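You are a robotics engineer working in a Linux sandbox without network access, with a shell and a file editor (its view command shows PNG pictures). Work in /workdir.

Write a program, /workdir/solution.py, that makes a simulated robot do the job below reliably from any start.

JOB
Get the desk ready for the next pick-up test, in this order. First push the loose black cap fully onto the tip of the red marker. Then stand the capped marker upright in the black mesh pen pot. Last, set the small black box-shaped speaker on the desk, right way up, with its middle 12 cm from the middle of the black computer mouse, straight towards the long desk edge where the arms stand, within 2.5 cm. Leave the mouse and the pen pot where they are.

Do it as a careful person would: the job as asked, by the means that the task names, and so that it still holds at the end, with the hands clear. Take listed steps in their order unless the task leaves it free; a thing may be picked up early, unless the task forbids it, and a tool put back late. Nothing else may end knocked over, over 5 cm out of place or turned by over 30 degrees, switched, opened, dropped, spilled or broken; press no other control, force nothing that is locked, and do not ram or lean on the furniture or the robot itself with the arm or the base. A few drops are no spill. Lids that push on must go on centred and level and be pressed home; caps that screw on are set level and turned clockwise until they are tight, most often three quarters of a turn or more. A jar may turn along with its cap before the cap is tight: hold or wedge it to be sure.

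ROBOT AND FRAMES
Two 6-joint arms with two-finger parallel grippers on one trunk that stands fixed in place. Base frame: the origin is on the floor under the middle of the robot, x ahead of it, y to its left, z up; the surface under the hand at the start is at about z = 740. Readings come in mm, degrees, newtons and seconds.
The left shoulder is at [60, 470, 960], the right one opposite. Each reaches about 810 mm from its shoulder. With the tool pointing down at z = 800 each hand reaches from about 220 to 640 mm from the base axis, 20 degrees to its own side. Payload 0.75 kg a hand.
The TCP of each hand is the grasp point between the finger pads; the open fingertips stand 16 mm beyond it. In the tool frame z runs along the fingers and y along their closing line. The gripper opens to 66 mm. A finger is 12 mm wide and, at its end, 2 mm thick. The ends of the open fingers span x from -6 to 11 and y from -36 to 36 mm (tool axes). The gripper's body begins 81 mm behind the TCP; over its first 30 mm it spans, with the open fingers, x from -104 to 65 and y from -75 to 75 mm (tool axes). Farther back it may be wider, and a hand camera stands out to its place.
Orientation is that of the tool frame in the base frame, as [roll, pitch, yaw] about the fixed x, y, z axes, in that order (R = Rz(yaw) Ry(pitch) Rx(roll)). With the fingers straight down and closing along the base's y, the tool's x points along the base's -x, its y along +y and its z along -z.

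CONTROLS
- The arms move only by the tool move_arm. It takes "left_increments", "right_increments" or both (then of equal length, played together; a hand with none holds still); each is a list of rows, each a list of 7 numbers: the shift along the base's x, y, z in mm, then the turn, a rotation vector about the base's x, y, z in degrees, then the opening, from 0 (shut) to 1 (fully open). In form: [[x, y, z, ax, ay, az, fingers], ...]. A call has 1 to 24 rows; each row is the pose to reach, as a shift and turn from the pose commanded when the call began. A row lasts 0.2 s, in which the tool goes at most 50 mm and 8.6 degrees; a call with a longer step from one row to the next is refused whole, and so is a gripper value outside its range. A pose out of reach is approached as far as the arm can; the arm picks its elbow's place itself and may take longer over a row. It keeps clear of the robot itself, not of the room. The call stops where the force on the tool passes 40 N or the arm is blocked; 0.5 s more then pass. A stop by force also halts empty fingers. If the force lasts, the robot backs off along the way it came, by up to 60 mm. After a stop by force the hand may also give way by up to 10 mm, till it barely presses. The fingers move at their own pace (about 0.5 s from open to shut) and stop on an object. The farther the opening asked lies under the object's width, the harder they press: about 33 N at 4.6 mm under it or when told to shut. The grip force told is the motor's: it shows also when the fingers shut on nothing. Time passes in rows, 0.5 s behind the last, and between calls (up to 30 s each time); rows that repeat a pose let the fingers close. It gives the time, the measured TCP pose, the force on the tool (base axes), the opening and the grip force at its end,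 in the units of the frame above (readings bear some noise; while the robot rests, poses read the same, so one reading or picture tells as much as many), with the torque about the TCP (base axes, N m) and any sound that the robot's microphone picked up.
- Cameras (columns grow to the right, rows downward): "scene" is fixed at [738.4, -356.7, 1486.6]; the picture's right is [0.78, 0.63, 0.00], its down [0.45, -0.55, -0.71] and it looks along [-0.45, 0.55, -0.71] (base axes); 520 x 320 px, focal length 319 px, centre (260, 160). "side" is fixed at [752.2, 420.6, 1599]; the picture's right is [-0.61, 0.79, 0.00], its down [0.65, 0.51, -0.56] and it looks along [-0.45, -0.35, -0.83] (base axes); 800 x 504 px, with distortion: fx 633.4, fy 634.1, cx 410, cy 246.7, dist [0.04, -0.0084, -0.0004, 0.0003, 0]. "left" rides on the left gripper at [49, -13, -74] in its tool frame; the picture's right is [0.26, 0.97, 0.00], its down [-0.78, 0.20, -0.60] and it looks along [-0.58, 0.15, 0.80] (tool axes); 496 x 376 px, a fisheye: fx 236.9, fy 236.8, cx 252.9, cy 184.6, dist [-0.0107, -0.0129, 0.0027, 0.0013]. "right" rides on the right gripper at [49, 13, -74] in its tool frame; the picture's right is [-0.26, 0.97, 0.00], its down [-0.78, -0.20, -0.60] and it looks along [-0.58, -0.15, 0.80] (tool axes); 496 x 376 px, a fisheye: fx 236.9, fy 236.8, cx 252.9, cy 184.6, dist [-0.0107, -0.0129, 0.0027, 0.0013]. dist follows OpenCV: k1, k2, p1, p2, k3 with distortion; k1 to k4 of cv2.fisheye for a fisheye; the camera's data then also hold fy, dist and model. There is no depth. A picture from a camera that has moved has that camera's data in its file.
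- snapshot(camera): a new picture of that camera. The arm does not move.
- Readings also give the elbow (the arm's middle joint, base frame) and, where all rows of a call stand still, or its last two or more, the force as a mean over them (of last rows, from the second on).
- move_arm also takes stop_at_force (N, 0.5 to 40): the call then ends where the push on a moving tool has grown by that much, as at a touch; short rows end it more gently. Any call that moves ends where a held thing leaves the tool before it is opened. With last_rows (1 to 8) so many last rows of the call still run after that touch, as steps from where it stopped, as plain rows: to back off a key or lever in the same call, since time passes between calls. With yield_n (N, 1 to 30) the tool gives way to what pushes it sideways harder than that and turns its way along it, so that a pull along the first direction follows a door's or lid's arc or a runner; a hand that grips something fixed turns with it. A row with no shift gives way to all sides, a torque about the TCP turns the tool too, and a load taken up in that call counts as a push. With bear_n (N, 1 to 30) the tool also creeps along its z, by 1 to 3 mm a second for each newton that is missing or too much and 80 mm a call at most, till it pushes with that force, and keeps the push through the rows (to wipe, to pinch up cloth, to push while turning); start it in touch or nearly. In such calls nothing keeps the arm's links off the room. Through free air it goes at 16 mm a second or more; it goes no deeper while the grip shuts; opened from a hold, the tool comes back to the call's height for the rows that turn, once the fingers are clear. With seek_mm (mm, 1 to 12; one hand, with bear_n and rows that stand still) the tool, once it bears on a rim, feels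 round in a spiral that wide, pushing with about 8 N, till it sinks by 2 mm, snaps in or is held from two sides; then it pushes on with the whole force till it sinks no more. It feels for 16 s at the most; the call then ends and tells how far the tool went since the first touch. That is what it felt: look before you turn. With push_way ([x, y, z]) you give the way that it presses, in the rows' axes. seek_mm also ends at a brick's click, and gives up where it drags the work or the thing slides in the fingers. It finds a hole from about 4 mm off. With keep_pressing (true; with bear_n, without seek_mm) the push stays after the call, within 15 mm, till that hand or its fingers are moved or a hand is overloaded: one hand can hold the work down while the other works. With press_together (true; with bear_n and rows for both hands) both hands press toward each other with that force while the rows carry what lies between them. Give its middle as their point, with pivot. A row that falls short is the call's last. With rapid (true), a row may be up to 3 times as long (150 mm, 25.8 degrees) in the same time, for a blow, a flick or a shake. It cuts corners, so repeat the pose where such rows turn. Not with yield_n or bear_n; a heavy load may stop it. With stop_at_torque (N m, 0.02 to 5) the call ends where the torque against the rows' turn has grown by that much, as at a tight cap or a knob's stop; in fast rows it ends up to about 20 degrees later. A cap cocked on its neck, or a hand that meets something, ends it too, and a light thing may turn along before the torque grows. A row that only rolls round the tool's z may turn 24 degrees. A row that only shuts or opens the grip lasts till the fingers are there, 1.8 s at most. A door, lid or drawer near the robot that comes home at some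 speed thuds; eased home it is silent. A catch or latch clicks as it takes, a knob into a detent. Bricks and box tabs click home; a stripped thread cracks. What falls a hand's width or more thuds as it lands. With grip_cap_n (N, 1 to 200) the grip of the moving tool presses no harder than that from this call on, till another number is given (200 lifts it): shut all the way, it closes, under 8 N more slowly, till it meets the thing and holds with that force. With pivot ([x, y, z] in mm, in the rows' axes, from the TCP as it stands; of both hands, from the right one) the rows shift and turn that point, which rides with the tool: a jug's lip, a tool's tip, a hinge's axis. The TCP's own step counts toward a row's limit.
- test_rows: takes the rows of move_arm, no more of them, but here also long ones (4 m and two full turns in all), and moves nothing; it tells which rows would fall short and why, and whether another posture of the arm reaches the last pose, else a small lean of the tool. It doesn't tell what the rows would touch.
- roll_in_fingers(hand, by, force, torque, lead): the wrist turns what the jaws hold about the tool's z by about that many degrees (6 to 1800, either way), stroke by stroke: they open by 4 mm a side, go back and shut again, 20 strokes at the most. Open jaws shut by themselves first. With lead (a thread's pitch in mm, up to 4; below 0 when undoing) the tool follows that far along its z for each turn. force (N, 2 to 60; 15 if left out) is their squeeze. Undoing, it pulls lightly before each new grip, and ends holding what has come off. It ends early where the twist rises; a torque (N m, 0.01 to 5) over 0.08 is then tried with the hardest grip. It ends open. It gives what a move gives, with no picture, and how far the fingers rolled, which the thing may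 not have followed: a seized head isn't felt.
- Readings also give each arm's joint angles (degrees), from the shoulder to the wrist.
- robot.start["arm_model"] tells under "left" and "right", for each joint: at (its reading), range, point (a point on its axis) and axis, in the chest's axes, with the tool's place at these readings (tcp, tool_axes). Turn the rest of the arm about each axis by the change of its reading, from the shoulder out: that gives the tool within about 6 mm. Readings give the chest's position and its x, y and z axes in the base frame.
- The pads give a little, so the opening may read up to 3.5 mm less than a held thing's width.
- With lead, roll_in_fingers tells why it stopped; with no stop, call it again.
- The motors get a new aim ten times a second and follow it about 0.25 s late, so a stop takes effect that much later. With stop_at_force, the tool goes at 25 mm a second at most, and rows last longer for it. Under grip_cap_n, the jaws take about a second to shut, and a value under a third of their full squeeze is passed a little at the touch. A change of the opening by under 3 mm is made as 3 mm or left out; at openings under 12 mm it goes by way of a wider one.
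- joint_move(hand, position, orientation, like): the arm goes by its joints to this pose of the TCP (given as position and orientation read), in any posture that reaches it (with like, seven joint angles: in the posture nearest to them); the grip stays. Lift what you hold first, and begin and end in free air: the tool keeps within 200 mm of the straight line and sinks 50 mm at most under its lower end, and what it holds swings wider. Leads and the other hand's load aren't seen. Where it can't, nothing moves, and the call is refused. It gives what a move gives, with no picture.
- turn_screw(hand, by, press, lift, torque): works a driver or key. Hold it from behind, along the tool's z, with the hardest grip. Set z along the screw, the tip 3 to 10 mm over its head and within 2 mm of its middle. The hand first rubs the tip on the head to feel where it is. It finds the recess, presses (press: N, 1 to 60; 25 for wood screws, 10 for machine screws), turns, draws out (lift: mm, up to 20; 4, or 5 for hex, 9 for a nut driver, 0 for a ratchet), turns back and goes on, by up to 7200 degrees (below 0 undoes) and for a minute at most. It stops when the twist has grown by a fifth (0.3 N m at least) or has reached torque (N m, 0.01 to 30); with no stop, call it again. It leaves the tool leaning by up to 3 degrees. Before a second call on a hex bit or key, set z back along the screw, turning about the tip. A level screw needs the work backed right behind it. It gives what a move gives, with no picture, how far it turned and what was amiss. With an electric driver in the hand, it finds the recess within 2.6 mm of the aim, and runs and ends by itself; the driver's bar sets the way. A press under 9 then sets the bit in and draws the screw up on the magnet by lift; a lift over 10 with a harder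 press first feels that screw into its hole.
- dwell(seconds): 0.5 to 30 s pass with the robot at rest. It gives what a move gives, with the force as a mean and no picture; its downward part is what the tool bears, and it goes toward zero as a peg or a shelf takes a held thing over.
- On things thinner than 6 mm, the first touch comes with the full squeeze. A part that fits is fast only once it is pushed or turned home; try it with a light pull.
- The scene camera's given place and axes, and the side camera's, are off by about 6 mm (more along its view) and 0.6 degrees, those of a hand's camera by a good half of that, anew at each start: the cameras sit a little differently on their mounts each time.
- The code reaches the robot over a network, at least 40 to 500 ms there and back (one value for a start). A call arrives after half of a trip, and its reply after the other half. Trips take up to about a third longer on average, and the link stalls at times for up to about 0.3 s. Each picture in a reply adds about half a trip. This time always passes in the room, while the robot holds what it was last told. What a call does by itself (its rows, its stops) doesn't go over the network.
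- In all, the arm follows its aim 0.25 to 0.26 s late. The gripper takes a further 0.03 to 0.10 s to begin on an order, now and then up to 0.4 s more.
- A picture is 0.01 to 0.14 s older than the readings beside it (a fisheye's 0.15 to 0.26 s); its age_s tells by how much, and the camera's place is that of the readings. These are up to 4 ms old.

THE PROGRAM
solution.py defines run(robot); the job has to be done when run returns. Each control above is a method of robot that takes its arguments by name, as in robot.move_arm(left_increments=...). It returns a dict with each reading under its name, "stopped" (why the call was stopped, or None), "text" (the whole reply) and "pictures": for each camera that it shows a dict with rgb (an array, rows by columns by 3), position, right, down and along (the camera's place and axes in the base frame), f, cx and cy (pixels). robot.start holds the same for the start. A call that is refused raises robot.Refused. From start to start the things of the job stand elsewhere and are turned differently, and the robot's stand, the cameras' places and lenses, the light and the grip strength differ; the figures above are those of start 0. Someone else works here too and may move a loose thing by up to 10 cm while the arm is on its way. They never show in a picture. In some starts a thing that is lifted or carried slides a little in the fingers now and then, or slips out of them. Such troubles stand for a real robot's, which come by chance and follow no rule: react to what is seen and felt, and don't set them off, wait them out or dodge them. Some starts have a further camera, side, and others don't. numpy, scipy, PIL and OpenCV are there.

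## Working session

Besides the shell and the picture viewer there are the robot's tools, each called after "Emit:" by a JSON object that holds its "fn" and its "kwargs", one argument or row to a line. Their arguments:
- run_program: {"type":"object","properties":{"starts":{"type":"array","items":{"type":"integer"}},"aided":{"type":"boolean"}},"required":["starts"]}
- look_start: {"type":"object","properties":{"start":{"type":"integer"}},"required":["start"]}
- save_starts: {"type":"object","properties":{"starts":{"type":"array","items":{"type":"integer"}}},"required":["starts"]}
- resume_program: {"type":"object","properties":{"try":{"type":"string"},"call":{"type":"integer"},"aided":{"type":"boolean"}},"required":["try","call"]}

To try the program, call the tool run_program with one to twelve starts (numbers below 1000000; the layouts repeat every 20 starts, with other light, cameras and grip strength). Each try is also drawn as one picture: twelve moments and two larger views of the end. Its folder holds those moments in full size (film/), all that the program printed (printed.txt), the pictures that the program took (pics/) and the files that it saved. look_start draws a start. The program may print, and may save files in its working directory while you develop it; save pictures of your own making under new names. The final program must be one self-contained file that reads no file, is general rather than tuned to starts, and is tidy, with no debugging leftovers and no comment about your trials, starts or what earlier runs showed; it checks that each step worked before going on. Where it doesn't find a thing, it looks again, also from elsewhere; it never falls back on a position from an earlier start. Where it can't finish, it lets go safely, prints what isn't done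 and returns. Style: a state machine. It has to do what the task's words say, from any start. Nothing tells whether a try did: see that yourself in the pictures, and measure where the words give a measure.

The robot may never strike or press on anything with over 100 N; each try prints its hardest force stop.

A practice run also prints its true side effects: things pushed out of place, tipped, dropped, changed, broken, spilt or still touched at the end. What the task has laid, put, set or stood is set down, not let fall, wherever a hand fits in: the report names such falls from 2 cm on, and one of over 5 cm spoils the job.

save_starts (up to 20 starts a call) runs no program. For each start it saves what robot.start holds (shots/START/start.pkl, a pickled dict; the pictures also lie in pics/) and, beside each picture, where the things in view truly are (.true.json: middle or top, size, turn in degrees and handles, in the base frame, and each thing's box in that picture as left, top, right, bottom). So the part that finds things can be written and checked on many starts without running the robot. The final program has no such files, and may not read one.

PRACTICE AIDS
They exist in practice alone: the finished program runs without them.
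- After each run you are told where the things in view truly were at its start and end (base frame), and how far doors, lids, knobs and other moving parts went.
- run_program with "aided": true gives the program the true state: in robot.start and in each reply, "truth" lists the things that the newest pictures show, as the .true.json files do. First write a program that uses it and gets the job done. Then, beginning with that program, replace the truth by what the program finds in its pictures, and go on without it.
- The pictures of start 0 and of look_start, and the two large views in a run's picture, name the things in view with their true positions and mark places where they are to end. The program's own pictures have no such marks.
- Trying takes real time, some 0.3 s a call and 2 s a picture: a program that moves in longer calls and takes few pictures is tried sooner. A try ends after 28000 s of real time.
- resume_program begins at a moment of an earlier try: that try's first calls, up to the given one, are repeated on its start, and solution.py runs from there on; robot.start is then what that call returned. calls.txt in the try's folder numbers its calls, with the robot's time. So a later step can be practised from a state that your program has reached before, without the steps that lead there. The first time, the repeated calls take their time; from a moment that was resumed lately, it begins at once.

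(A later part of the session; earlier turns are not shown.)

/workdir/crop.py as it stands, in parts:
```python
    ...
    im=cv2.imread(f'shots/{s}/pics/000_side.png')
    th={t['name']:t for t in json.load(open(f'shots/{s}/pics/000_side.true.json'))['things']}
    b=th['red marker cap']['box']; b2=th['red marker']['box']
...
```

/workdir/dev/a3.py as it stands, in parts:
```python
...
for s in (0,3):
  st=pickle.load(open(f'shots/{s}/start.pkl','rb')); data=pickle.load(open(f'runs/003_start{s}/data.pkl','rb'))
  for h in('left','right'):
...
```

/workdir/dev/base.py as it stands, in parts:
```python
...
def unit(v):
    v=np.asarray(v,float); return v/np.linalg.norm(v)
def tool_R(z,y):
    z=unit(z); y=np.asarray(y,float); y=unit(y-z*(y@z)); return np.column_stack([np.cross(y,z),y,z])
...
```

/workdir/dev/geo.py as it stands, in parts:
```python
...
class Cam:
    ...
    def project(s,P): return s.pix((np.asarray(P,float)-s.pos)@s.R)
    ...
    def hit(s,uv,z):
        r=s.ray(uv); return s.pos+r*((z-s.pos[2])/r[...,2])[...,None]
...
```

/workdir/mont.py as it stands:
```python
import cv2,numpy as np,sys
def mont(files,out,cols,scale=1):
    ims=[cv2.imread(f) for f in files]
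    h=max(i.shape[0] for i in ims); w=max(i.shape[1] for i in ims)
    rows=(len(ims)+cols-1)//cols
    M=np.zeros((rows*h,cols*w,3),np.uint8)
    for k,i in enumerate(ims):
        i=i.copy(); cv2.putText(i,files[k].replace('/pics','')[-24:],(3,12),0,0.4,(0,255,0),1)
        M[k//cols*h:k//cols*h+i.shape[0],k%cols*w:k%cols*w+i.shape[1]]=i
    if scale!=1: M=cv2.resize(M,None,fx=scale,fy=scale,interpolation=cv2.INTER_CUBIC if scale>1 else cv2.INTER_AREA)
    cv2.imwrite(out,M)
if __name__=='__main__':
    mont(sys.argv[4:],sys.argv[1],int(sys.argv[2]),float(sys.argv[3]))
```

```bash
cd /workdir; cat > dev/arm.py <<'E'
def rx(a): return Rot.from_euler('x',a,degrees=True).as_matrix()
def ry(a):
    c,s=np.cos(np.radians(a)),np.sin(np.radians(a)); return np.array([[c,0,s],[0,1,0],[-s,0,c]])
def rz(a):
    c,s=np.cos(np.radians(a)),np.sin(np.radians(a)); return np.array([[c,-s,0],[s,c,0],[0,0,1]])
def rotv(v): return Rot.from_rotvec(v,degrees=True).as_matrix()
def logv(R): return Rot.from_matrix(R).as_rotvec(degrees=True)
BAND=np.array([0.15,1.0,0.42,0.15,0.18,0.1])
class Arm:
    def __init__(s,name,start):
        s.name=name; m=start['arm_model'][name]; pt=np.array(m['point'])
        s.S=pt[1]+[0,0,start['chest position'][2]]
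        s.L1=np.linalg.norm(pt[3]-pt[1]); s.L2=np.linalg.norm(pt[5]-pt[3]); s.L3=np.linalg.norm(np.array(m['tcp'])-pt[5])
        s.sign=np.array([-1,1,1,-1,1,-1]) if m['axis'][0][2]<0 else np.ones(6)
        s.off=11.3
        s.read(start); s.cmd=(s.p.copy(),s.R.copy()); s.qc=s.q.copy(); s.state=np.zeros(6); s.band=BAND.copy(); s.grip=1.0
    def read(s,r):
        n=s.name; s.p=np.array(r[n+'_position'],float); s.R=Rot.from_euler('xyz',r[n+'_orientation'],degrees=True).as_matrix()
        s.q=s.ik(s.p,s.R,np.array(r[n+'_joint angles'])[[0,1,3,4,5,6]]*s.sign)
        s.force=np.array(r[n+'_wrist_force']); s.opening=r[n+'_opening']
    def fk(s,q):
        A=rz(q[0]); F=A@ry(q[1]+q[2]); R=F@rz(q[3])@ry(q[4])@rz(q[5])
        return s.S+s.L1*(A@ry(q[1]+s.off))[:,2]+s.L2*F[:,2]+s.L3*R[:,2],R
    def ik(s,p,R,near=None):
        w=p-s.L3*R[:,2]-s.S; d=np.linalg.norm(w)
        e=np.arccos(np.clip((d*d-s.L1**2-s.L2**2)/(2*s.L1*s.L2),-1,1))
        u=np.arctan2(np.hypot(w[0],w[1]),w[2])-np.arctan2(s.L2*np.sin(e),s.L1+s.L2*np.cos(e))
        q1,q2,q3=np.degrees(np.arctan2(w[1],w[0])),np.degrees(u)-s.off,np.degrees(e)+s.off
        M=(rz(q1)@ry(q2+q3)).T@R
        a,b,c=np.degrees([np.arctan2(M[1,2],M[0,2]),np.arccos(np.clip(M[2,2],-1,1)),np.arctan2(M[2,1],-M[2,0])])
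        q=np.array([q1,q2,q3,a,b,c])
        if near is not None:
            o=q.copy(); o[3]=a%360-180; o[4]=-b; o[5]=c%360-180
            if abs(o-near)[3:].sum()<abs(q-near)[3:].sum(): q=o
        return q
    def jac(s,q):
        p,R=s.fk(q); J=np.zeros((6,6))
        for j in range(6):
            p1,R1=s.fk(q+0.01*np.eye(6)[j]); J[:,j]=np.r_[p1-p,logv(R1@R.T)]/0.01
        return J
class Bot:
    def __init__(s,robot):
        s.r=robot; s.arm={h:Arm(h,robot.start) for h in('left','right')}; s.last=robot.start; s.log=[]; s.n=0
    def take(s,r):
        s.last=r; s.n+=1
        for a in s.arm.values(): a.read(r)
        return r
    def play(s,paths,hold=0,**kw):
        """paths: arm -> list of wanted joint vectors, one per row"""
        n=max(len(v) for v in paths.values()); cmds={}; st={}
        for a,Q in paths.items():
            prev=a.q; state=a.state.copy(); off=a.qc-a.q-a.state; C=[]
            for q in list(Q)+[Q[-1]]*(n-len(Q)+hold):
                d=q-prev; prev=q; state=np.where(abs(d)>0.02,np.sign(d)*a.band,state); C.append(q+off+state)
            cmds[a]=C; st[a]=(a.q.copy(),a.qc-a.q,state,Q[-1]-(Q[-2] if len(Q)>1 else a.q))
        n+=hold
        for i in range(0,n,24):
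            args={}
            for a,C in cmds.items():
                rows=[]
                for q in C[i:i+24]:
                    p,R=a.fk(q); rows.append([float(x) for x in(*(p-a.cmd[0]),*logv(R@a.cmd[1].T),a.grip)])
                args[a.name+'_increments']=rows; a.cmd=(p,R); a.qc=q
            r=s.take(s.r.move_arm(**args,**kw))
            if r['stopped']:
                print('STOP',r['stopped'])
                for a in cmds: a.qc=a.q.copy(); a.cmd=(a.p.copy(),a.R.copy()); a.state[:]=0
                return r
        for a,(q0,E0,state,d) in st.items():
            moved=abs(a.q-q0)>0.12
            a.state=np.where(moved,state,np.clip(a.state+a.qc-a.q-E0,-a.band,a.band))
        return r
    def line(s,a,p,R,step=35,turn=6.5):
        v=logv(R@a.R.T); n=int(max(1,np.ceil(np.linalg.norm(p-a.p)/step),np.ceil(np.linalg.norm(v)/turn)))
        Q=[];q=a.q
        for i in range(1,n+1):
            q=a.ik(a.p+(p-a.p)*i/n,rotv(v*i/n)@a.R,q); Q.append(q)
        return Q
    def joint(s,a,q,step=30,turn=6):
        n=1
        while True:
            Q=[a.q+(q-a.q)*i/n for i in range(n+1)]; P=[a.fk(x) for x in Q]
            if all(np.linalg.norm(u[0]-v[0])<step and np.linalg.norm(logv(u[1]@v[1].T))<turn for u,v in zip(P,P[1:])): return Q[1:]
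            n+=1+n//4
    def settle(s,a,p,R,tol=0.8,tries=6,lever=(0,0,0),verbose=False):
        lever=np.array(lever,float)
        for i in range(tries+1):
            e=np.r_[p+R@lever-a.p-a.R@lever,logv(R@a.R.T)]
            if verbose: print('   settle',e,a.state)
            if (np.linalg.norm(e[:3])<tol and np.linalg.norm(e[3:])<1.0) or i==tries: break
            J=a.jac(a.q); J[:3]+=np.cross(np.radians(J[3:].T),a.R@lever).T
            W=np.array([1,1,1,.8,.8,.8]); best=None
            for free in([0,3,4,5],[0,2,3,4,5],[0,1,2,3,4,5]):
                dq=np.zeros(6); dq[free]=np.linalg.lstsq((J*W[:,None])[:,free],e*W,rcond=None)[0]
                res=e-J@dq
                if np.linalg.norm(res[:3])<0.6*tol and np.linalg.norm(res[3:])<0.7: break
            n=int(np.ceil(max(np.linalg.norm(e[:3])/20,np.linalg.norm(e[3:])/5)))
            s.play({a:[a.q+dq*k/n for k in range(1,n+1)]})
        return i,e
    def goto(s,a,p,R,tol=1.0,step=35,verbose=False,joint=False,**kw):
        p=np.array(p,float)
        s.play({a:s.joint(a,a.ik(p,R,a.q)) if joint else s.line(a,p,R,step)},**kw)
        e0=a.p-p
        i,e=s.settle(a,p,R,tol,verbose=verbose) if tol else (0,0)
        print(a.name,'at',p,'first',e0,'n',i,'err',e,'q',a.q,'F',a.force)
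    def fingers(s,a,v,hold=3,**kw):
        a.grip=v; r=s.take(s.r.move_arm(**{a.name+'_increments':[[0,0,0,0,0,0,float(v)]]*hold},**kw)); print(a.name,'opening',a.opening,r[a.name+'_grip_force']); return r
    def snap(s,c,tag=''):
        r=s.r.snapshot(camera=c); s.n+=1; s.T={x['name']:x for x in r.get('truth',[])}
        s.log.append((tag,c,r['pictures'][c],{h:(a.p,a.R,a.q,a.opening) for h,a in s.arm.items()},s.T))
        cv2.imwrite(f's{len(s.log):02d}_{c}_{tag}.png',r['pictures'][c]['rgb'][...,::-1])
        return r['pictures'][c]
    def save(s): pickle.dump(s.log,open('log.pkl','wb'))
E
cat > dev/e3.py <<'E'
def show(b):
    for n in('red marker','red marker cap'):
        if n in b.T: t=b.T[n]; print('   ',n,t['centre'],t['yaw'],t['tilt'],t['foot_top_z'])
def run(robot):
    b=Bot(robot); L,Rt=b.arm['left'],b.arm['right']
    try:
        T={x['name']:x for x in robot.start['truth']}
        m=np.array(T['red marker']['centre'])
        Rm=tool_R([np.sin(np.radians(20)),0,-np.cos(np.radians(20))],[0,-1,0])
        b.goto(L,[330,300,1000],tool_R([0,0,-1],[0,1,0]),verbose=True)
        Rt.grip=0.6
        b.goto(Rt,m+[0,0,120],Rm,joint=True,verbose=True); b.snap('right')
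        b.goto(Rt,m+[0,0,45],Rm,verbose=True); b.snap('right'); show(b)
        m=np.array(b.T['red marker']['centre'])
        g=m+[8,0,0]-Rm[:,2]*11
        b.goto(Rt,g+[0,0,20],Rm); b.snap('right')
        for dz in (8,4,0,-4,-8):
            b.goto(Rt,g+[0,0,dz],Rm,tol=0)
        b.snap('right'); b.snap('side')
        b.fingers(Rt,0); b.snap('right','shut'); show(b)
        b.goto(Rt,g+[-30,-80,120],Rm); b.snap('right','lift'); show(b)
        b.goto(Rt,[330,-220,900],Rm); b.snap('right','lift'); show(b)
        b.snap('scene'); c=np.array(b.T['red marker cap']['centre'])
        u=unit([c[0]-60,c[1]-470,0]); th=np.radians(35)
        Rc=tool_R(u*np.sin(th)+[0,0,-np.cos(th)],np.cross([0,0,1],u))
        g=c+[0,0,12]-Rc[:,2]*8
        L.grip=0.7
        b.goto(L,g+[0,0,110],Rc); b.snap('left')
        b.goto(L,g-Rc[:,2]*50,Rc); b.snap('left'); show(b)
        c=np.array(b.T['red marker cap']['centre']); g=c+[0,0,12]-Rc[:,2]*8
        b.goto(L,g-Rc[:,2]*30,Rc); b.snap('left')
        b.goto(L,g,Rc); b.snap('left'); b.snap('side')
        b.fingers(L,0); b.snap('left','shut'); show(b)
        b.goto(L,g+[-50,80,120],Rc); b.snap('left','lift'); b.snap('side'); show(b)
    finally:
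        b.save()
E
cat dev/base.py dev/geo.py dev/arm.py dev/e3.py > solution.py
python3 - <<'E'
exec(open('/workdir/solution.py').read())
st=pickle.load(open('/workdir/shots/3/start.pkl','rb'))
for h in('left','right'):
    a=Arm(h,st); print(a.q,st[h+'_joint angles'],a.fk(a.q)[0],a.p,a.L1,a.L2,a.L3)
E
```

```text
[-59.7  10.4  69.3  -0.  100.9 -59.7] [59.7, 10.6, 0.0, 69.1, 0.1, 101.0, 59.6] [ 265.   119.2 1098.1] [ 265.   119.2 1098.1] 305.8164482169002 300.062560143714 199.7132694639993
[ 59.8  10.4  69.5  -0.2 100.7  59.8] [59.8, 10.4, 0.0, 69.5, -0.1, 100.6, 59.7] [ 264.9 -118.9 1096.9] [ 264.9 -118.9 1096.9] 305.8130801649923 300.0278320422957 199.8106353525758
```

Emit:
{"fn": "run_program", "kwargs": {
  "starts": [3],
  "aided": true
}}

```text
start 3: the program ran to its end; ended at 59 s after 65 calls; force stops 1, the hardest at 63 N; side effects: red marker is still touched; red marker/cap is still touched; picture: runs/004_start3/film.png
truly, at the start (base frame, mm): red marker middle [413.0, 0.0, 746.0], turned -90.0 degrees; pen pot middle [324.0, 212.0, 789.0], turned 33.0 degrees; small speaker middle [645.0, 99.0, 750.0], turned -97.0 degrees; desk top [595.0, -350.0, 740.0], turned -90.0 degrees; computer mouse middle [637.0, -137.0, 760.0], turned -89.0 degrees; red marker cap middle [500.0, -20.0, 765.0], turned -90.0 degrees
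truly, at the end (base frame, mm): red marker middle [321.0, -223.0, 889.0], turned -92.0 degrees; pen pot middle [324.0, 212.0, 789.0], turned 33.0 degrees; small speaker middle [645.0, 99.0, 750.0], turned -97.0 degrees; desk top [595.0, -350.0, 740.0], turned -90.0 degrees; computer mouse middle [637.0, -137.0, 760.0], turned -89.0 degrees; red marker cap middle [450.0, 64.0, 885.0], turned -90.0 degrees; mouse mat middle [520.0, 320.0, 742.0], turned -87.0 degrees; main mouse button middle [663.0, -124.0, 763.0], turned to -0.0 degrees (shut 0.0, open 2.0); small usb plug middle [592.0, -362.0, 772.0], turned -2.0 degrees; scroll wheel middle [668.0, -136.0, 761.0], turned to -0.0 degrees (shut 0.0, open 360.0); menu mouse button middle [667.0, -149.0, 762.0], turned to -0.0 degrees (shut 0.0, open 2.0); usb cable middle [665.0, -235.0, 747.0]; green circuit board middle [626.0, -443.0, 769.0], turned -92.0 degrees; space key middle [823.0, 51.0, 760.0], slid to -0.0 (shut 0.0, open 2.0); alt key middle [822.0, 115.0, 760.0], slid to -0.0 (shut 0.0, open 2.0); menu key middle [822.0, 134.0, 760.0], slid to -0.0 (shut 0.0, open 2.0)
truly, parts that move: main mouse button turns from 0 (shut) to 2 (open) degrees: -0 at the start, -0 to -0 on the way, -0 at the end; scroll wheel turns from 0 (shut) to 360 (open) degrees: -0 at the start, -0 to -0 on the way, -0 at the end; menu mouse button turns from 0 (shut) to 2 (open) degrees: -0 at the start, -0 to -0 on the way, -0 at the end; back arrow key slides from 0 (shut) to 2 (open) mm: -0 at the start, -0 to -0 on the way, -0 at the end; second alt key slides from 0 (shut) to 2 (open) mm: -0 at the start, -0 to -0 on the way, -0 at the end; down arrow key slides from 0 (shut) to 2 (open) mm: -0 at the start, -0 to -0 on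 the way, -0 at the end; second ctrl key slides from 0 (shut) to 2 (open) mm: -0 at the start, -0 to -0 on the way, -0 at the end; forward arrow key slides from 0 (shut) to 2 (open) mm: -0 at the start, -0 to -0 on the way, -0 at the end
7] F [ -7.3 -13.5   2.8]
right at [351.2 -63.  764.3] first [ 1.3 -0.3  1.9] n 0 err 0 q [ 61.2  39.8  91.5 -27.2  41.6 -99.3] F [ -7.2 -15.1   5.7]
right at [351.2 -63.  760.3] first [0.2 0.5 1.8] n 0 err 0 q [ 61.2  40.3  91.5 -26.8  41.1 -99.9] F [-4.6 -7.9  6.3]
right at [351.2 -63.  756.3] first [ 0.1 -0.5  1.3] n 0 err 0 q [ 61.3  40.9  91.5 -27.3  40.9 -98.6] F [-5.  -9.4  9. ]
right at [351.2 -63.  752.3] first [0.2 0.6 5.3] n 0 err 0 q [ 61.3  41.1  91.  -27.1  41.4 -99.4] F [-13.3 -22.4  17.7]
right at [351.2 -63.  748.3] first [0.4 1.  9.4] n 0 err 0 q [ 61.5  41.1  91.2 -28.1  41.1 -97.9] F [-6.5 -2.6 28.9]
right opening 36.6 0.2
    red marker [346.0, -73.0, 746.0] -99.0 90 [740.0, 752.0]
    red marker cap [500.0, -20.0, 765.0] -90.0 0 [740.0, 789.0]
right at [ 321.2 -143.   876.3] first [ 6.4  9.7 13.2] n 2 err [-0.4  0.2 -0.4 -0.5  0.1  0. ] q [  59.3   14.3  110.6  -23.6   46.7 -105.5] F [-4.3 -6.8  3.3]
    red marker [314.0, -145.0, 864.0] -92.0 90 [858.0, 870.0]
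    red marker cap [500.0, -20.0, 765.0] -90.0 0 [740.0, 789.0]
right at [ 330. -220.  900.] first [2.9 0.8 3.9] n 5 err [ 0.2  0.3 -0.2  0.  -0.1 -0.1] q [  51.     2.5  121.7  -21.9   45.1 -114.9] F [ 9.2 13.5 -2.3]
    red marker [322.0, -221.0, 888.0] -92.0 90 [882.0, 894.0]
    red marker cap [500.0, -20.0, 765.0] -90.0 0 [740.0, 789.0]
left at [496.9 -16.6 893.6] first [-6.1 -0.8 -9.4] n 4 err [ 0.   0.4  0.4 -0.4 -0.3  0.1] q [-48.1  43.9  60.9  -0.1  40.7   0.2] F [-3.4  3.2  1.2]
left at [477.8   4.8 824.5] first [-5.3  1.1 -5. ] n 2 err [-0.2  0.6 -0.4  0.5  0.2 -0. ] q [-48.   43.4  76.4  -0.5  24.7   0.4] F [-12.3  11.    2.3]
    red marker [321.0, -223.0, 888.0] -92.0 90 [882.0, 894.0]
    red marker cap [500.0, -20.0, 765.0] -90.0 0 [740.0, 789.0]
left at [485.4  -3.8 808.1] first [1.1 1.  6.8] n 1 err [-0.2  0.5  0.6  0.   0.1  0.1] q [-48.1  47.4  72.1   0.1  25.4  -0. ] F [-13.8  16.7   3.9]
left at [496.9 -16.6 783.6] first [-2.   0.9 -1.5] n 1 err [-0.2  0.6  0.6  0.4  0.2 -0.2] q [-48.1  53.3  65.6   0.2  25.7  -0.5] F [-11.   12.8   4.2]
left opening 12.4 21.4
    red marker [321.0, -223.0, 889.0] -92.0 90 [883.0, 895.0]
    red marker cap [503.0, -18.0, 765.0] -90.0 3 [740.0, 790.0]
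left at [446.9  63.4 903.6] first [ 2.7 -1.1 -1. ] n 1 err [ 0.2 -0.9  0.1 -0.3 -0.1 -0.1] q [-46.   24.9  92.6  -2.1  27.8   3.6] F [ 15.8 -14.   -2.4]
    red marker [321.0, -223.0, 889.0] -92.0 90 [883.0, 895.0]
    red marker cap [450.0, 64.0, 885.0] -90.0 3 [859.0, 910.0]
```

```bash
cd /workdir; head -42 runs/004_start3/printed.txt | cut -c1-200; python3 mont.py v/a.png 3 1 runs/004_start3/s*_right*.png  runs/004_start3/s*_left*.png
```

```text
   settle [ 1.3 -2.3 -2.4  0.3 -0.3  0.2] [ 0.1 -1.   0.4 -0.1 -0.2  0.1]
   settle [-0.5 -1.1  0.6  0.6  0.5  0.1] [-0.1 -1.   0.4  0.1 -0.2 -0.1]
   settle [ 0.8 -0.4  1.8 -0.2 -0.  -0.4] [-0.1  1.  -0.4  0.1  0.2 -0.1]
   settle [-0.5  0.7 -0.1 -0.3 -0.1  0.1] [ 0.1  1.  -0.4 -0.1  0.2  0.1]
left at [ 330.  300. 1000.] first [-1.3  2.3  2.4] n 3 err [-0.5  0.7 -0.1 -0.3 -0.1  0.1] q [-32.4  -6.1 108.5   0.2  77.8 -32.3] F [-10.7   5.8  -4.9]
   settle [ 2.6  6.3  9.5  2.5 -1.6  0.9] [-0.1  1.  -0.4 -0.1 -0.2 -0.1]
   settle [ 0.7 -1.3  5.6  0.4 -0.2 -0.5] [ 0.1 -1.   0.4 -0.1 -0.2  0.1]
   settle [ 0.5 -0.4 -0.6  0.2 -0.1 -0.2] [-0.1 -1.   0.4 -0.1  0.2  0.1]
right at [413.   0. 866.] first [-2.6 -6.3 -9.5] n 2 err [ 0.5 -0.4 -0.6  0.2 -0.1 -0.2] q [  58.9   46.3   57.1  -18.5   67.2 -115.6] F [15.1 25.9 -3.5]
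   settle [ 2.1  0.8 -6.3 -0.6  0.2 -0. ] [-0.1  1.   0.4 -0.1 -0.2  0.1]
   settle [ 0.6  0.1  1.3 -0.2  0.1 -0.1] [-0.1  1.  -0.4  0.1  0.2 -0.1]
   settle [-0.5 -0.7 -0.3 -0.2  0.1 -0.2] [-0.1  0.9 -0.4  0.1  0.2 -0.1]
right at [413.   0. 791.] first [-2.1 -0.8  6.3] n 2 err [-0.5 -0.7 -0.3 -0.2  0.1 -0.2] q [  58.8   52.1   61.   -20.2   57.6 -111.8] F [-13.9 -22.7   3. ]
    red marker [347.0, -63.0, 746.0] -87.0 90 [740.0, 752.0]
    red marker cap [500.0, -20.0, 765.0] -90.0 0 [740.0, 789.0]
right at [351.2 -63.  776.3] first [ 3.2  0.3 -3.1] n 6 err [ 0.   0.   0.  -0.4 -0.  -0.1] q [  61.2   38.5   91.7  -26.    42.6 -100.7] F [ -7.3 -13.5   2.8]
right at [351.2 -63.  764.3] first [ 1.3 -0.3  1.9] n 0 err 0 q [ 61.2  39.8  91.5 -27.2  41.6 -99.3] F [ -7.2 -15.1   5.7]
right at [351.2 -63.  760.3] first [0.2 0.5 1.8] n 0 err 0 q [ 61.2  40.3  91.5 -26.8  41.1 -99.9] F [-4.6 -7.9  6.3]
right at [351.2 -63.  756.3] first [ 0.1 -0.5  1.3] n 0 err 0 q [ 61.3  40.9  91.5 -27.3  40.9 -98.6] F [-5.  -9.4  9. ]
right at [351.2 -63.  752.3] first [0.2 0.6 5.3] n 0 err 0 q [ 61.3  41.1  91.  -27.1  41.4 -99.4] F [-13.3 -22.4  17.7]
right at [351.2 -63.  748.3] first [0.4 1.  9.4] n 0 err 0 q [ 61.5  41.1  91.2 -28.1  41.1 -97.9] F [-6.5 -2.6 28.9]
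right opening 36.6 0.2
    red marker [346.0, -73.0, 746.0] -99.0 90 [740.0, 752.0]
    red marker cap [500.0, -20.0, 765.0] -90.0 0 [740.0, 789.0]
right at [ 321.2 -143.   876.3] first [ 6.4  9.7 13.2] n 2 err [-0.4  0.2 -0.4 -0.5  0.1  0. ] q [  59.3   14.3  110.6  -23.6   46.7 -105.5] F [-4.3 -6.8  3.3]
    red marker [314.0, -145.0, 864.0] -92.0 90 [858.0, 870.0]
    red marker cap [500.0, -20.0, 765.0] -90.0 0 [740.0, 789.0]
right at [ 330. -220.  900.] first [2.9 0.8 3.9] n 5 err [ 0.2  0.3 -0.2  0.  -0.1 -0.1] q [  51.     2.5  121.7  -21.9   45.1 -114.9] F [ 9.2 13.5 -2.3]
    red marker [322.0, -221.0, 888.0] -92.0 90 [882.0, 894.0]
    red marker cap [500.0, -20.0, 765.0] -90.0 0 [740.0, 789.0]
left at [496.9 -16.6 893.6] first [-6.1 -0.8 -9.4] n 4 err [ 0.   0.4  0.4 -0.4 -0.3  0.1] q [-48.1  43.9  60.9  -0.1  40.7   0.2] F [-3.4  3.2  1.2]
left at [477.8   4.8 824.5] first [-5.3  1.1 -5. ] n 2 err [-0.2  0.6 -0.4  0.5  0.2 -0. ] q [-48.   43.4  76.4  -0.5  24.7   0.4] F [-12.3  11.    2.3]
    red marker [321.0, -223.0, 888.0] -92.0 90 [882.0, 894.0]
    red marker cap [500.0, -20.0, 765.0] -90.0 0 [740.0, 789.0]
left at [485.4  -3.8 808.1] first [1.1 1.  6.8] n 1 err [-0.2  0.5  0.6  0.   0.1  0.1] q [-48.1  47.4  72.1   0.1  25.4  -0. ] F [-13.8  16.7   3.9]
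left at [496.9 -16.6 783.6] first [-2.   0.9 -1.5] n 1 err [-0.2  0.6  0.6  0.4  0.2 -0.2] q [-48.1  53.3  65.6   0.2  25.7  -0.5] F [-11.   12.8   4.2]
left opening 12.4 21.4
    red marker [321.0, -223.0, 889.0] -92.0 90 [883.0, 895.0]
    red marker cap [503.0, -18.0, 765.0] -90.0 3 [740.0, 790.0]
left at [446.9  63.4 903.6] first [ 2.7 -1.1 -1. ] n 1 err [ 0.2 -0.9  0.1 -0.3 -0.1 -0.1] q [-46.   24.9  92.6  -2.1  27.8   3.6] F [ 15.8 -14.   -2.4]
    red marker [321.0, -223.0, 889.0] -92.0 90 [883.0, 895.0]
    red marker cap [450.0, 64.0, 885.0] -90.0 3 [859.0, 910.0]
```

View /workdir/v/a.png

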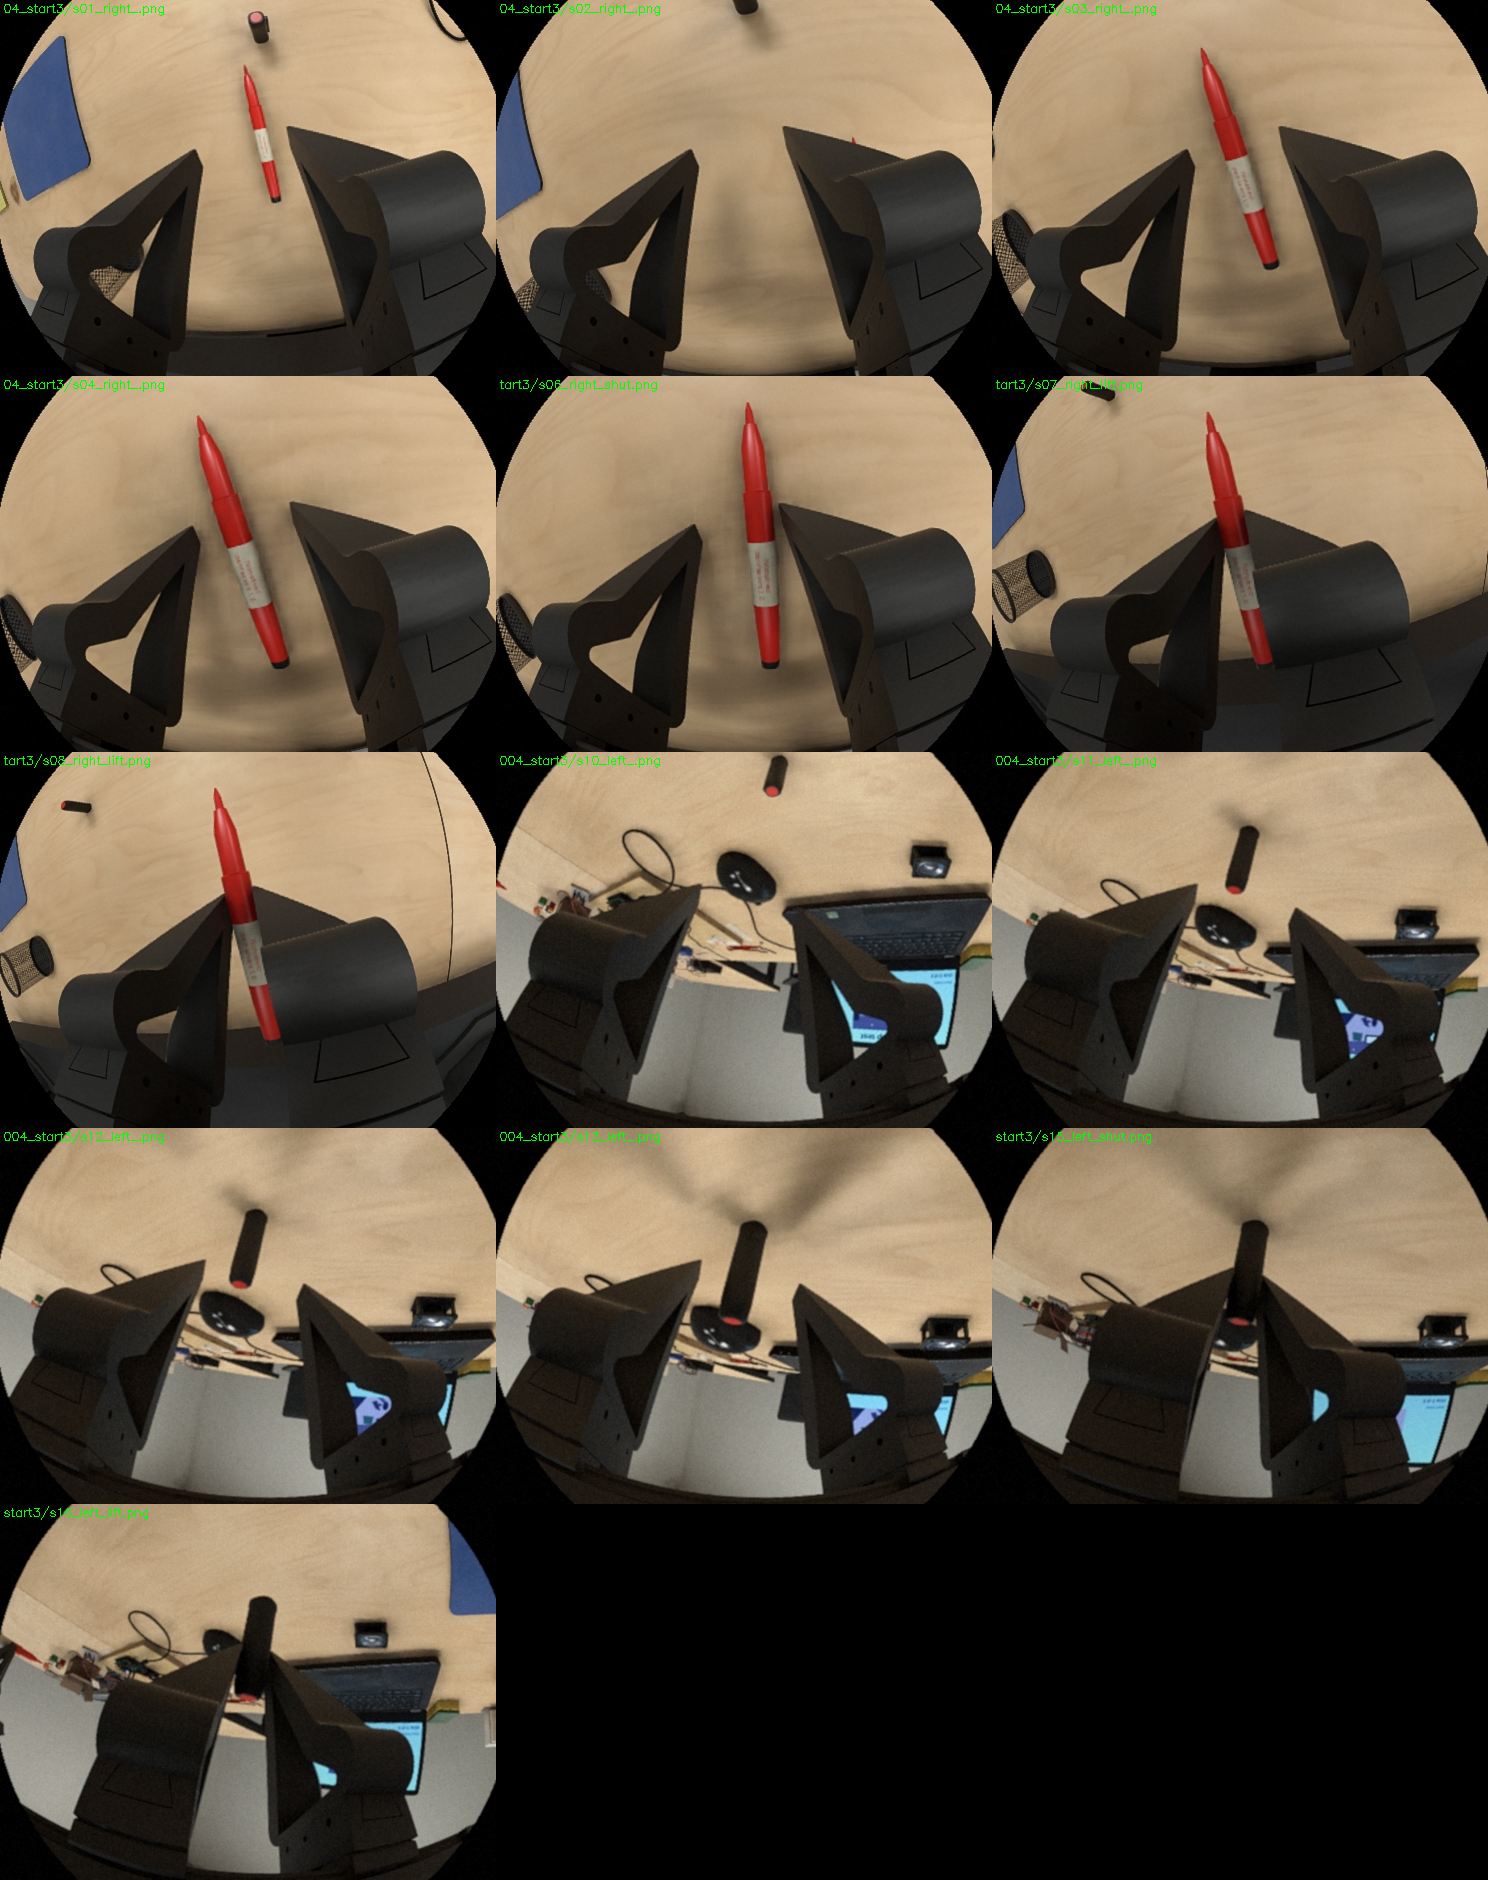

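```bash
cd /workdir; python3 - <<'E'
import cv2,numpy as np,glob
d='runs/004_start3/'
a=cv2.imread(d+'s04_right_.png')[20:310,170:330]; a=cv2.resize(a,None,fx=3.4,fy=3.4,interpolation=cv2.INTER_CUBIC)
fs=[glob.glob(d+f's{i}_side*')[0] for i in('05','17')]
g=lambda im:(255*(im/255.)**0.55).astype(np.uint8)
b=np.vstack([g(cv2.imread(f))[:493] for f in fs])
cv2.imwrite('v/a.png',np.hstack([a[:986],b[:986]]))
E
```

```text
(no output)
```

View /workdir/v/a.png

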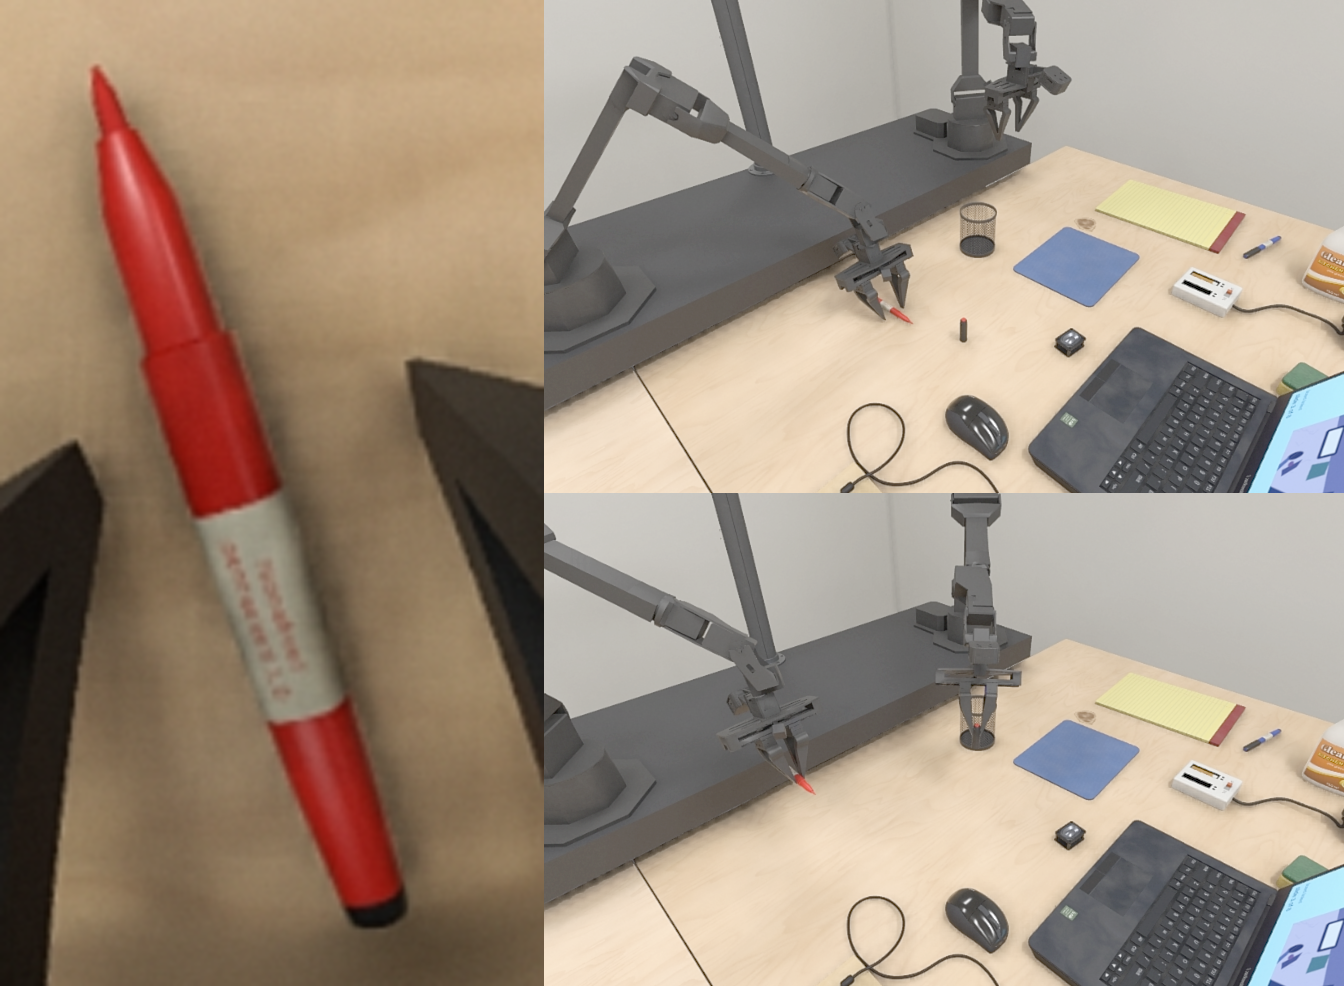

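```bash
cd /workdir; cat > dev/a4.py <<'E'
import sys; sys.path.insert(0,'dev')
from geo import *
import pickle,json
np.set_printoptions(precision=1,suppress=True,linewidth=200)
acc=[]
for s in range(20):
    st=pickle.load(open(f'shots/{s}/start.pkl','rb')); cam=Cam(st['pictures']['side'])
    t={t['name']:t for t in json.load(open(f'shots/{s}/pics/000_side.true.json'))['things']}['red marker']; c=np.array(t['centre'])
    X,Y=np.meshgrid(np.arange(-100,100,0.25),np.arange(-40,40,0.25)); P=np.stack([X+c[0],Y+c[1],X*0+746],-1); uv=cam.project(P).astype(np.float32)
    o=cv2.remap(cam.rgb,uv[...,0],uv[...,1],cv2.INTER_CUBIC).astype(float)
    red=(o[...,0]>2*o[...,1])&(o[...,0]>70); n,l,stt,ce=cv2.connectedComponentsWithStats(red.astype(np.uint8)); k=np.argsort(-stt[1:,4])[:2]+1
    k=k[np.argsort(ce[k,0])]; off=ce[k[0]]; 
    print(s,'offset',(off-[400,160])/4+[39,0],end=';')
    M=np.float32([[1,0,244-off[0]],[0,1,160-off[1]]]); acc.append(cv2.warpAffine(o/np.median(o,axis=(0,1))*[200,165,120],M,(800,320)))
A=np.median(acc,axis=0); 
log=pickle.load(open('runs/004_start3/log.pkl','rb')); cam=Cam(log[3][2])
a=cam.hit([198.3,39.5],746); b=cam.hit([281,291],746); d=(a-b)/np.linalg.norm(a-b); n=np.cross([0,0,1],d); print(np.linalg.norm(a-b))
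P=(a+b)/2+X[...,None]*d+Y[...,None]*n; uv=cam.project(P).astype(np.float32); B=cv2.remap(cam.rgb,uv[...,0],uv[...,1],cv2.INTER_CUBIC)
I=np.vstack([A[80:240],B[80:240]]).clip(0,255).astype(np.uint8)[...,::-1]; I=cv2.resize(I,None,fx=2,fy=2)
for x in range(-70,71,5): cv2.line(I,(800+x*8,300),(800+x*8,340),(0,0,0)); cv2.putText(I,str(x),(790+x*8,295),0,0.4,(0,0,0))
cv2.imwrite('v/a.png',I)
print(); r=A[158:163].mean(0); print(np.c_[X[0],r][140:670:6].T[[0,1,2]].round(0))
E
python3 dev/a4.py
cat > dev/a5.py <<'E'
exec(open('dev/base.py').read()); exec(open('dev/arm.py').read())
st=pickle.load(open('shots/3/start.pkl','rb')); C=Arm('left',st); M=Arm('right',st)
def frame(a,y): y=unit(y-a*(a@y)); return np.column_stack([a,y,np.cross(a,y)])
m=np.array([np.cos(np.radians(20)),0,np.sin(np.radians(20))]); c=np.array([np.sin(np.radians(35)),0,np.cos(np.radians(35))])
tipM=np.array([0,0,11])+58*m; mouthC=np.array([0,0,8])+37*c
rng=np.random.default_rng(0); out=[]
for i in range(150000):
    P=rng.uniform([300,-150,860],[520,150,1050]); a=unit(rng.normal(size=3)); 
    RM=frame(a,rng.normal(size=3))@frame(m,np.array([0,1.,0])).T
    if RM[2,2]>-0.6: continue
    ang=rng.choice([-1,1])*rng.uniform(60,120)
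    RC=frame(-a,rotv(a*ang)@RM[:,1])@frame(c,np.array([0,1.,0])).T
    qm=M.ik(P-RM@tipM,RM); qc=C.ik(P+a*20-RC@mouthC,RC)
    cost=0
    for q in(qm,qc): cost+=((q[2]-95)/30)**2+((q[4]-70)/30)**4+(q[3]/110)**4+(q[5]/130)**4
    out.append((cost,P,a,ang,qm,qc,RM[:,2],RC[:,2]))
out.sort(key=lambda x:x[0])
for o in out[:14]: print(round(o[0],2),o[1],o[2].round(2)*10,round(o[3]),o[4],o[5],o[6]*10,o[7]*10)
E
python3 dev/a5.py
```

```text
0 offset [-0.   1.3];1 offset [-4.5 -1.9];2 offset [-7.  -5.6];3 offset [-2.6 -9.8];4 offset [-4.2  0. ];5 offset [-4.3  3.5];6 offset [-4.9  4. ];7 offset [ 2.3 -2.5];8 offset [-12.5  -4.3];9 offset [-2.1 -4.2];10 offset [-9.1 10.2];11 offset [-3.5  7.5];12 offset [-16.8   3.7];13 offset [-5.7  8.2];14 offset [-4.   8.3];15 offset [ 0.3 -0.9];16 offset [ 8.2 -9.1];17 offset [-10.3  -5.1];18 offset [-9.3  5.2];19 offset [ 0.9 -0. ];127.54617328113406

[[-65. -64. -62. -60. -59. -58. -56. -54. -53. -52. -50. -48. -47. -46. -44. -42. -41. -40. -38. -36. -35. -34. -32. -30. -29. -28. -26. -24. -23. -22. -20. -18. -17. -16. -14. -12. -11. -10.  -8.
   -6.  -5.  -4.  -2.  -0.   1.   2.   4.   6.   7.   8.  10.  12.  13.  14.  16.  18.  19.  20.  22.  24.  25.  26.  28.  30.  31.  32.  34.  36.  37.  38.  40.  42.  43.  44.  46.  48.  49.  50.
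   52.  54.  55.  56.  58.  60.  61.  62.  64.  66.  67.]
 [198. 199. 167.  93.  57.  72. 115. 164. 182. 192. 197. 199. 201. 202. 202. 203. 203. 203. 205. 205. 203. 204. 204. 203. 203. 202. 196. 191. 197. 219. 224. 214. 209. 209. 206. 206. 206. 205. 206.
  207. 209. 208. 208. 207. 208. 213. 223. 227. 202. 182. 194. 200. 203. 205. 207. 206. 208. 207. 208. 207. 201. 194. 198. 204. 205. 206. 205. 205. 205. 204. 205. 204. 203. 202. 202. 201. 195. 189.
  185. 176. 163. 154. 150. 148. 152. 154. 154. 164. 180.]
 [164. 167. 142.  73.  41.  34.  49.  65.  64.  62.  59.  59.  59.  60.  60.  60.  62.  61.  62.  61.  60.  61.  61.  61.  61.  61.  62.  63.  99. 153. 185. 190. 191. 190. 189. 188. 187. 186. 186.
  186. 186. 187. 189. 190. 191. 195. 197. 184. 128.  73.  68.  65.  65.  66.  65.  64.  65.  64.  65.  67.  61.  54.  55.  62.  63.  62.  62.  61.  61.  59.  62.  61.  59.  58.  60.  61.  59.  57.
   58.  58.  57.  55.  53.  59.  68.  73.  84. 104. 132.]]
0.5 [ 300.6  -37.4 1026. ] [-9.8  2.  -0.8] -101 [38.4 13.5 90.9 53.  59.7 16.8] [-86.8  14.1 100.2  75.3  51.4  45.8] [-1.5  7.6 -6.3] [ 7.8 -4.4 -4.4]
0.78 [ 301.4 -115.1  915.5] [-9.8  0.1 -2.1] -110 [39.4 17.6 93.8 26.8 63.  22. ] [-89.7  45.4  80.9  94.5  61.7  10.3] [-1.5  4.  -9.1] [ 8.8 -4.2 -2.3]
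0.87 [ 362.1 -109.1  978.9] [-9.3  2.6 -2.7] -117 [ 28.3  11.1 100.1  53.5  53.3  -0.4] [-82.1  36.2  80.8  85.4  54.8  57.5] [ 0.3  7.5 -6.6] [ 8.7 -3.7 -3.2]
0.88 [ 329.7 -100.8 1005.9] [-9.1  1.8 -3.7] -107 [37.   6.1 94.7 31.7 56.2 20.9] [-85.1  32.4  91.4 103.3  57.   24. ] [ 0.7  6.  -8. ] [ 8.6 -4.9 -1.4]
0.9 [332.5 -48.6 897.8] [-9.7 -0.4 -2.2] -115 [42.1 30.9 76.7 29.7 64.4 20.2] [-86.6  40.8  92.7  93.1  63.7  12. ] [-1.7  4.5 -8.8] [ 9.1 -3.  -2.7]
0.94 [ 331.9   13.8 1044.2] [7.3 5.1 4.6] 111 [  77.9   10.8   95.8  -50.1   53.3 -112.6] [-34.7  17.1  84.7 -64.3  67.3  10.1] [ 6.9  2.9 -6.6] [-2.3 -8.5 -4.7]
1.03 [326.4 110.1 934.5] [8.1 3.2 5. ] 94 [ 82.4  38.8  73.6 -55.8  55.3 -90.6] [-23.7  25.4  95.5 -65.8  81.6  47.2] [ 7.2  2.6 -6.4] [-4.4 -7.9 -4.2]
1.13 [343.  -71.2 873.6] [-10.   -0.6   0.6] -112 [34.7 41.6 70.8 41.8 76.4 12.6] [-83.2  40.4  82.9  73.3  53.5  28.3] [-4.2  5.  -7.6] [ 8.1 -2.8 -5.2]
1.13 [358.8 -19.1 971.5] [-9.8  1.5 -1.1] -111 [37.1 28.7 74.6 47.1 63.5 17.8] [-80.1  20.6 102.8  83.4  49.4  40.7] [-1.6  7.  -7. ] [ 8.3 -3.6 -4.3]
1.17 [ 305.5   77.3 1011.8] [7.9 3.2 5.3] 60 [ 82.9  21.9  88.8 -57.4  48.2 -87.8] [-27.3  24.6  87.9 -74.   91.4  59.7] [ 6.8  4.  -6.1] [-5.5 -8.  -2.5]
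1.17 [ 333.  -136.7  944.6] [-9.6  0.2 -2.8] -105 [35.5 15.  90.7 24.5 65.7 20.2] [-86.   47.2  76.2 102.1  59.9   7.7] [-0.8  4.1 -9.1] [ 8.8 -4.6 -1.2]
1.25 [ 312.9 -120.8 1025.6] [-9.   4.3 -1. ] -116 [ 28.9  -1.8 110.5  54.4  52.8  14.9] [-83.7  24.6  82.9  67.5  46.3  76.4] [ 0.6  7.7 -6.3] [ 7.3 -5.  -4.7]
1.26 [336.8 -86.8 904.7] [-9.4 -0.1 -3.3] -117 [44.6 25.5 79.3 12.1 66.6 34.7] [-85.7  47.6  87.8 107.9  66.3  -2.9] [-0.3  2.5 -9.7] [ 9.1 -4.2 -0.9]
1.28 [306.4  88.5 861.4] [9.  2.1 3.8] 116 [ 84.4  47.5  66.7 -46.9  65.1 -88.5] [-29.   37.   89.6 -60.9  79.8  33.4] [ 6.7  0.6 -7.4] [-5.4 -6.8 -4.9]
```

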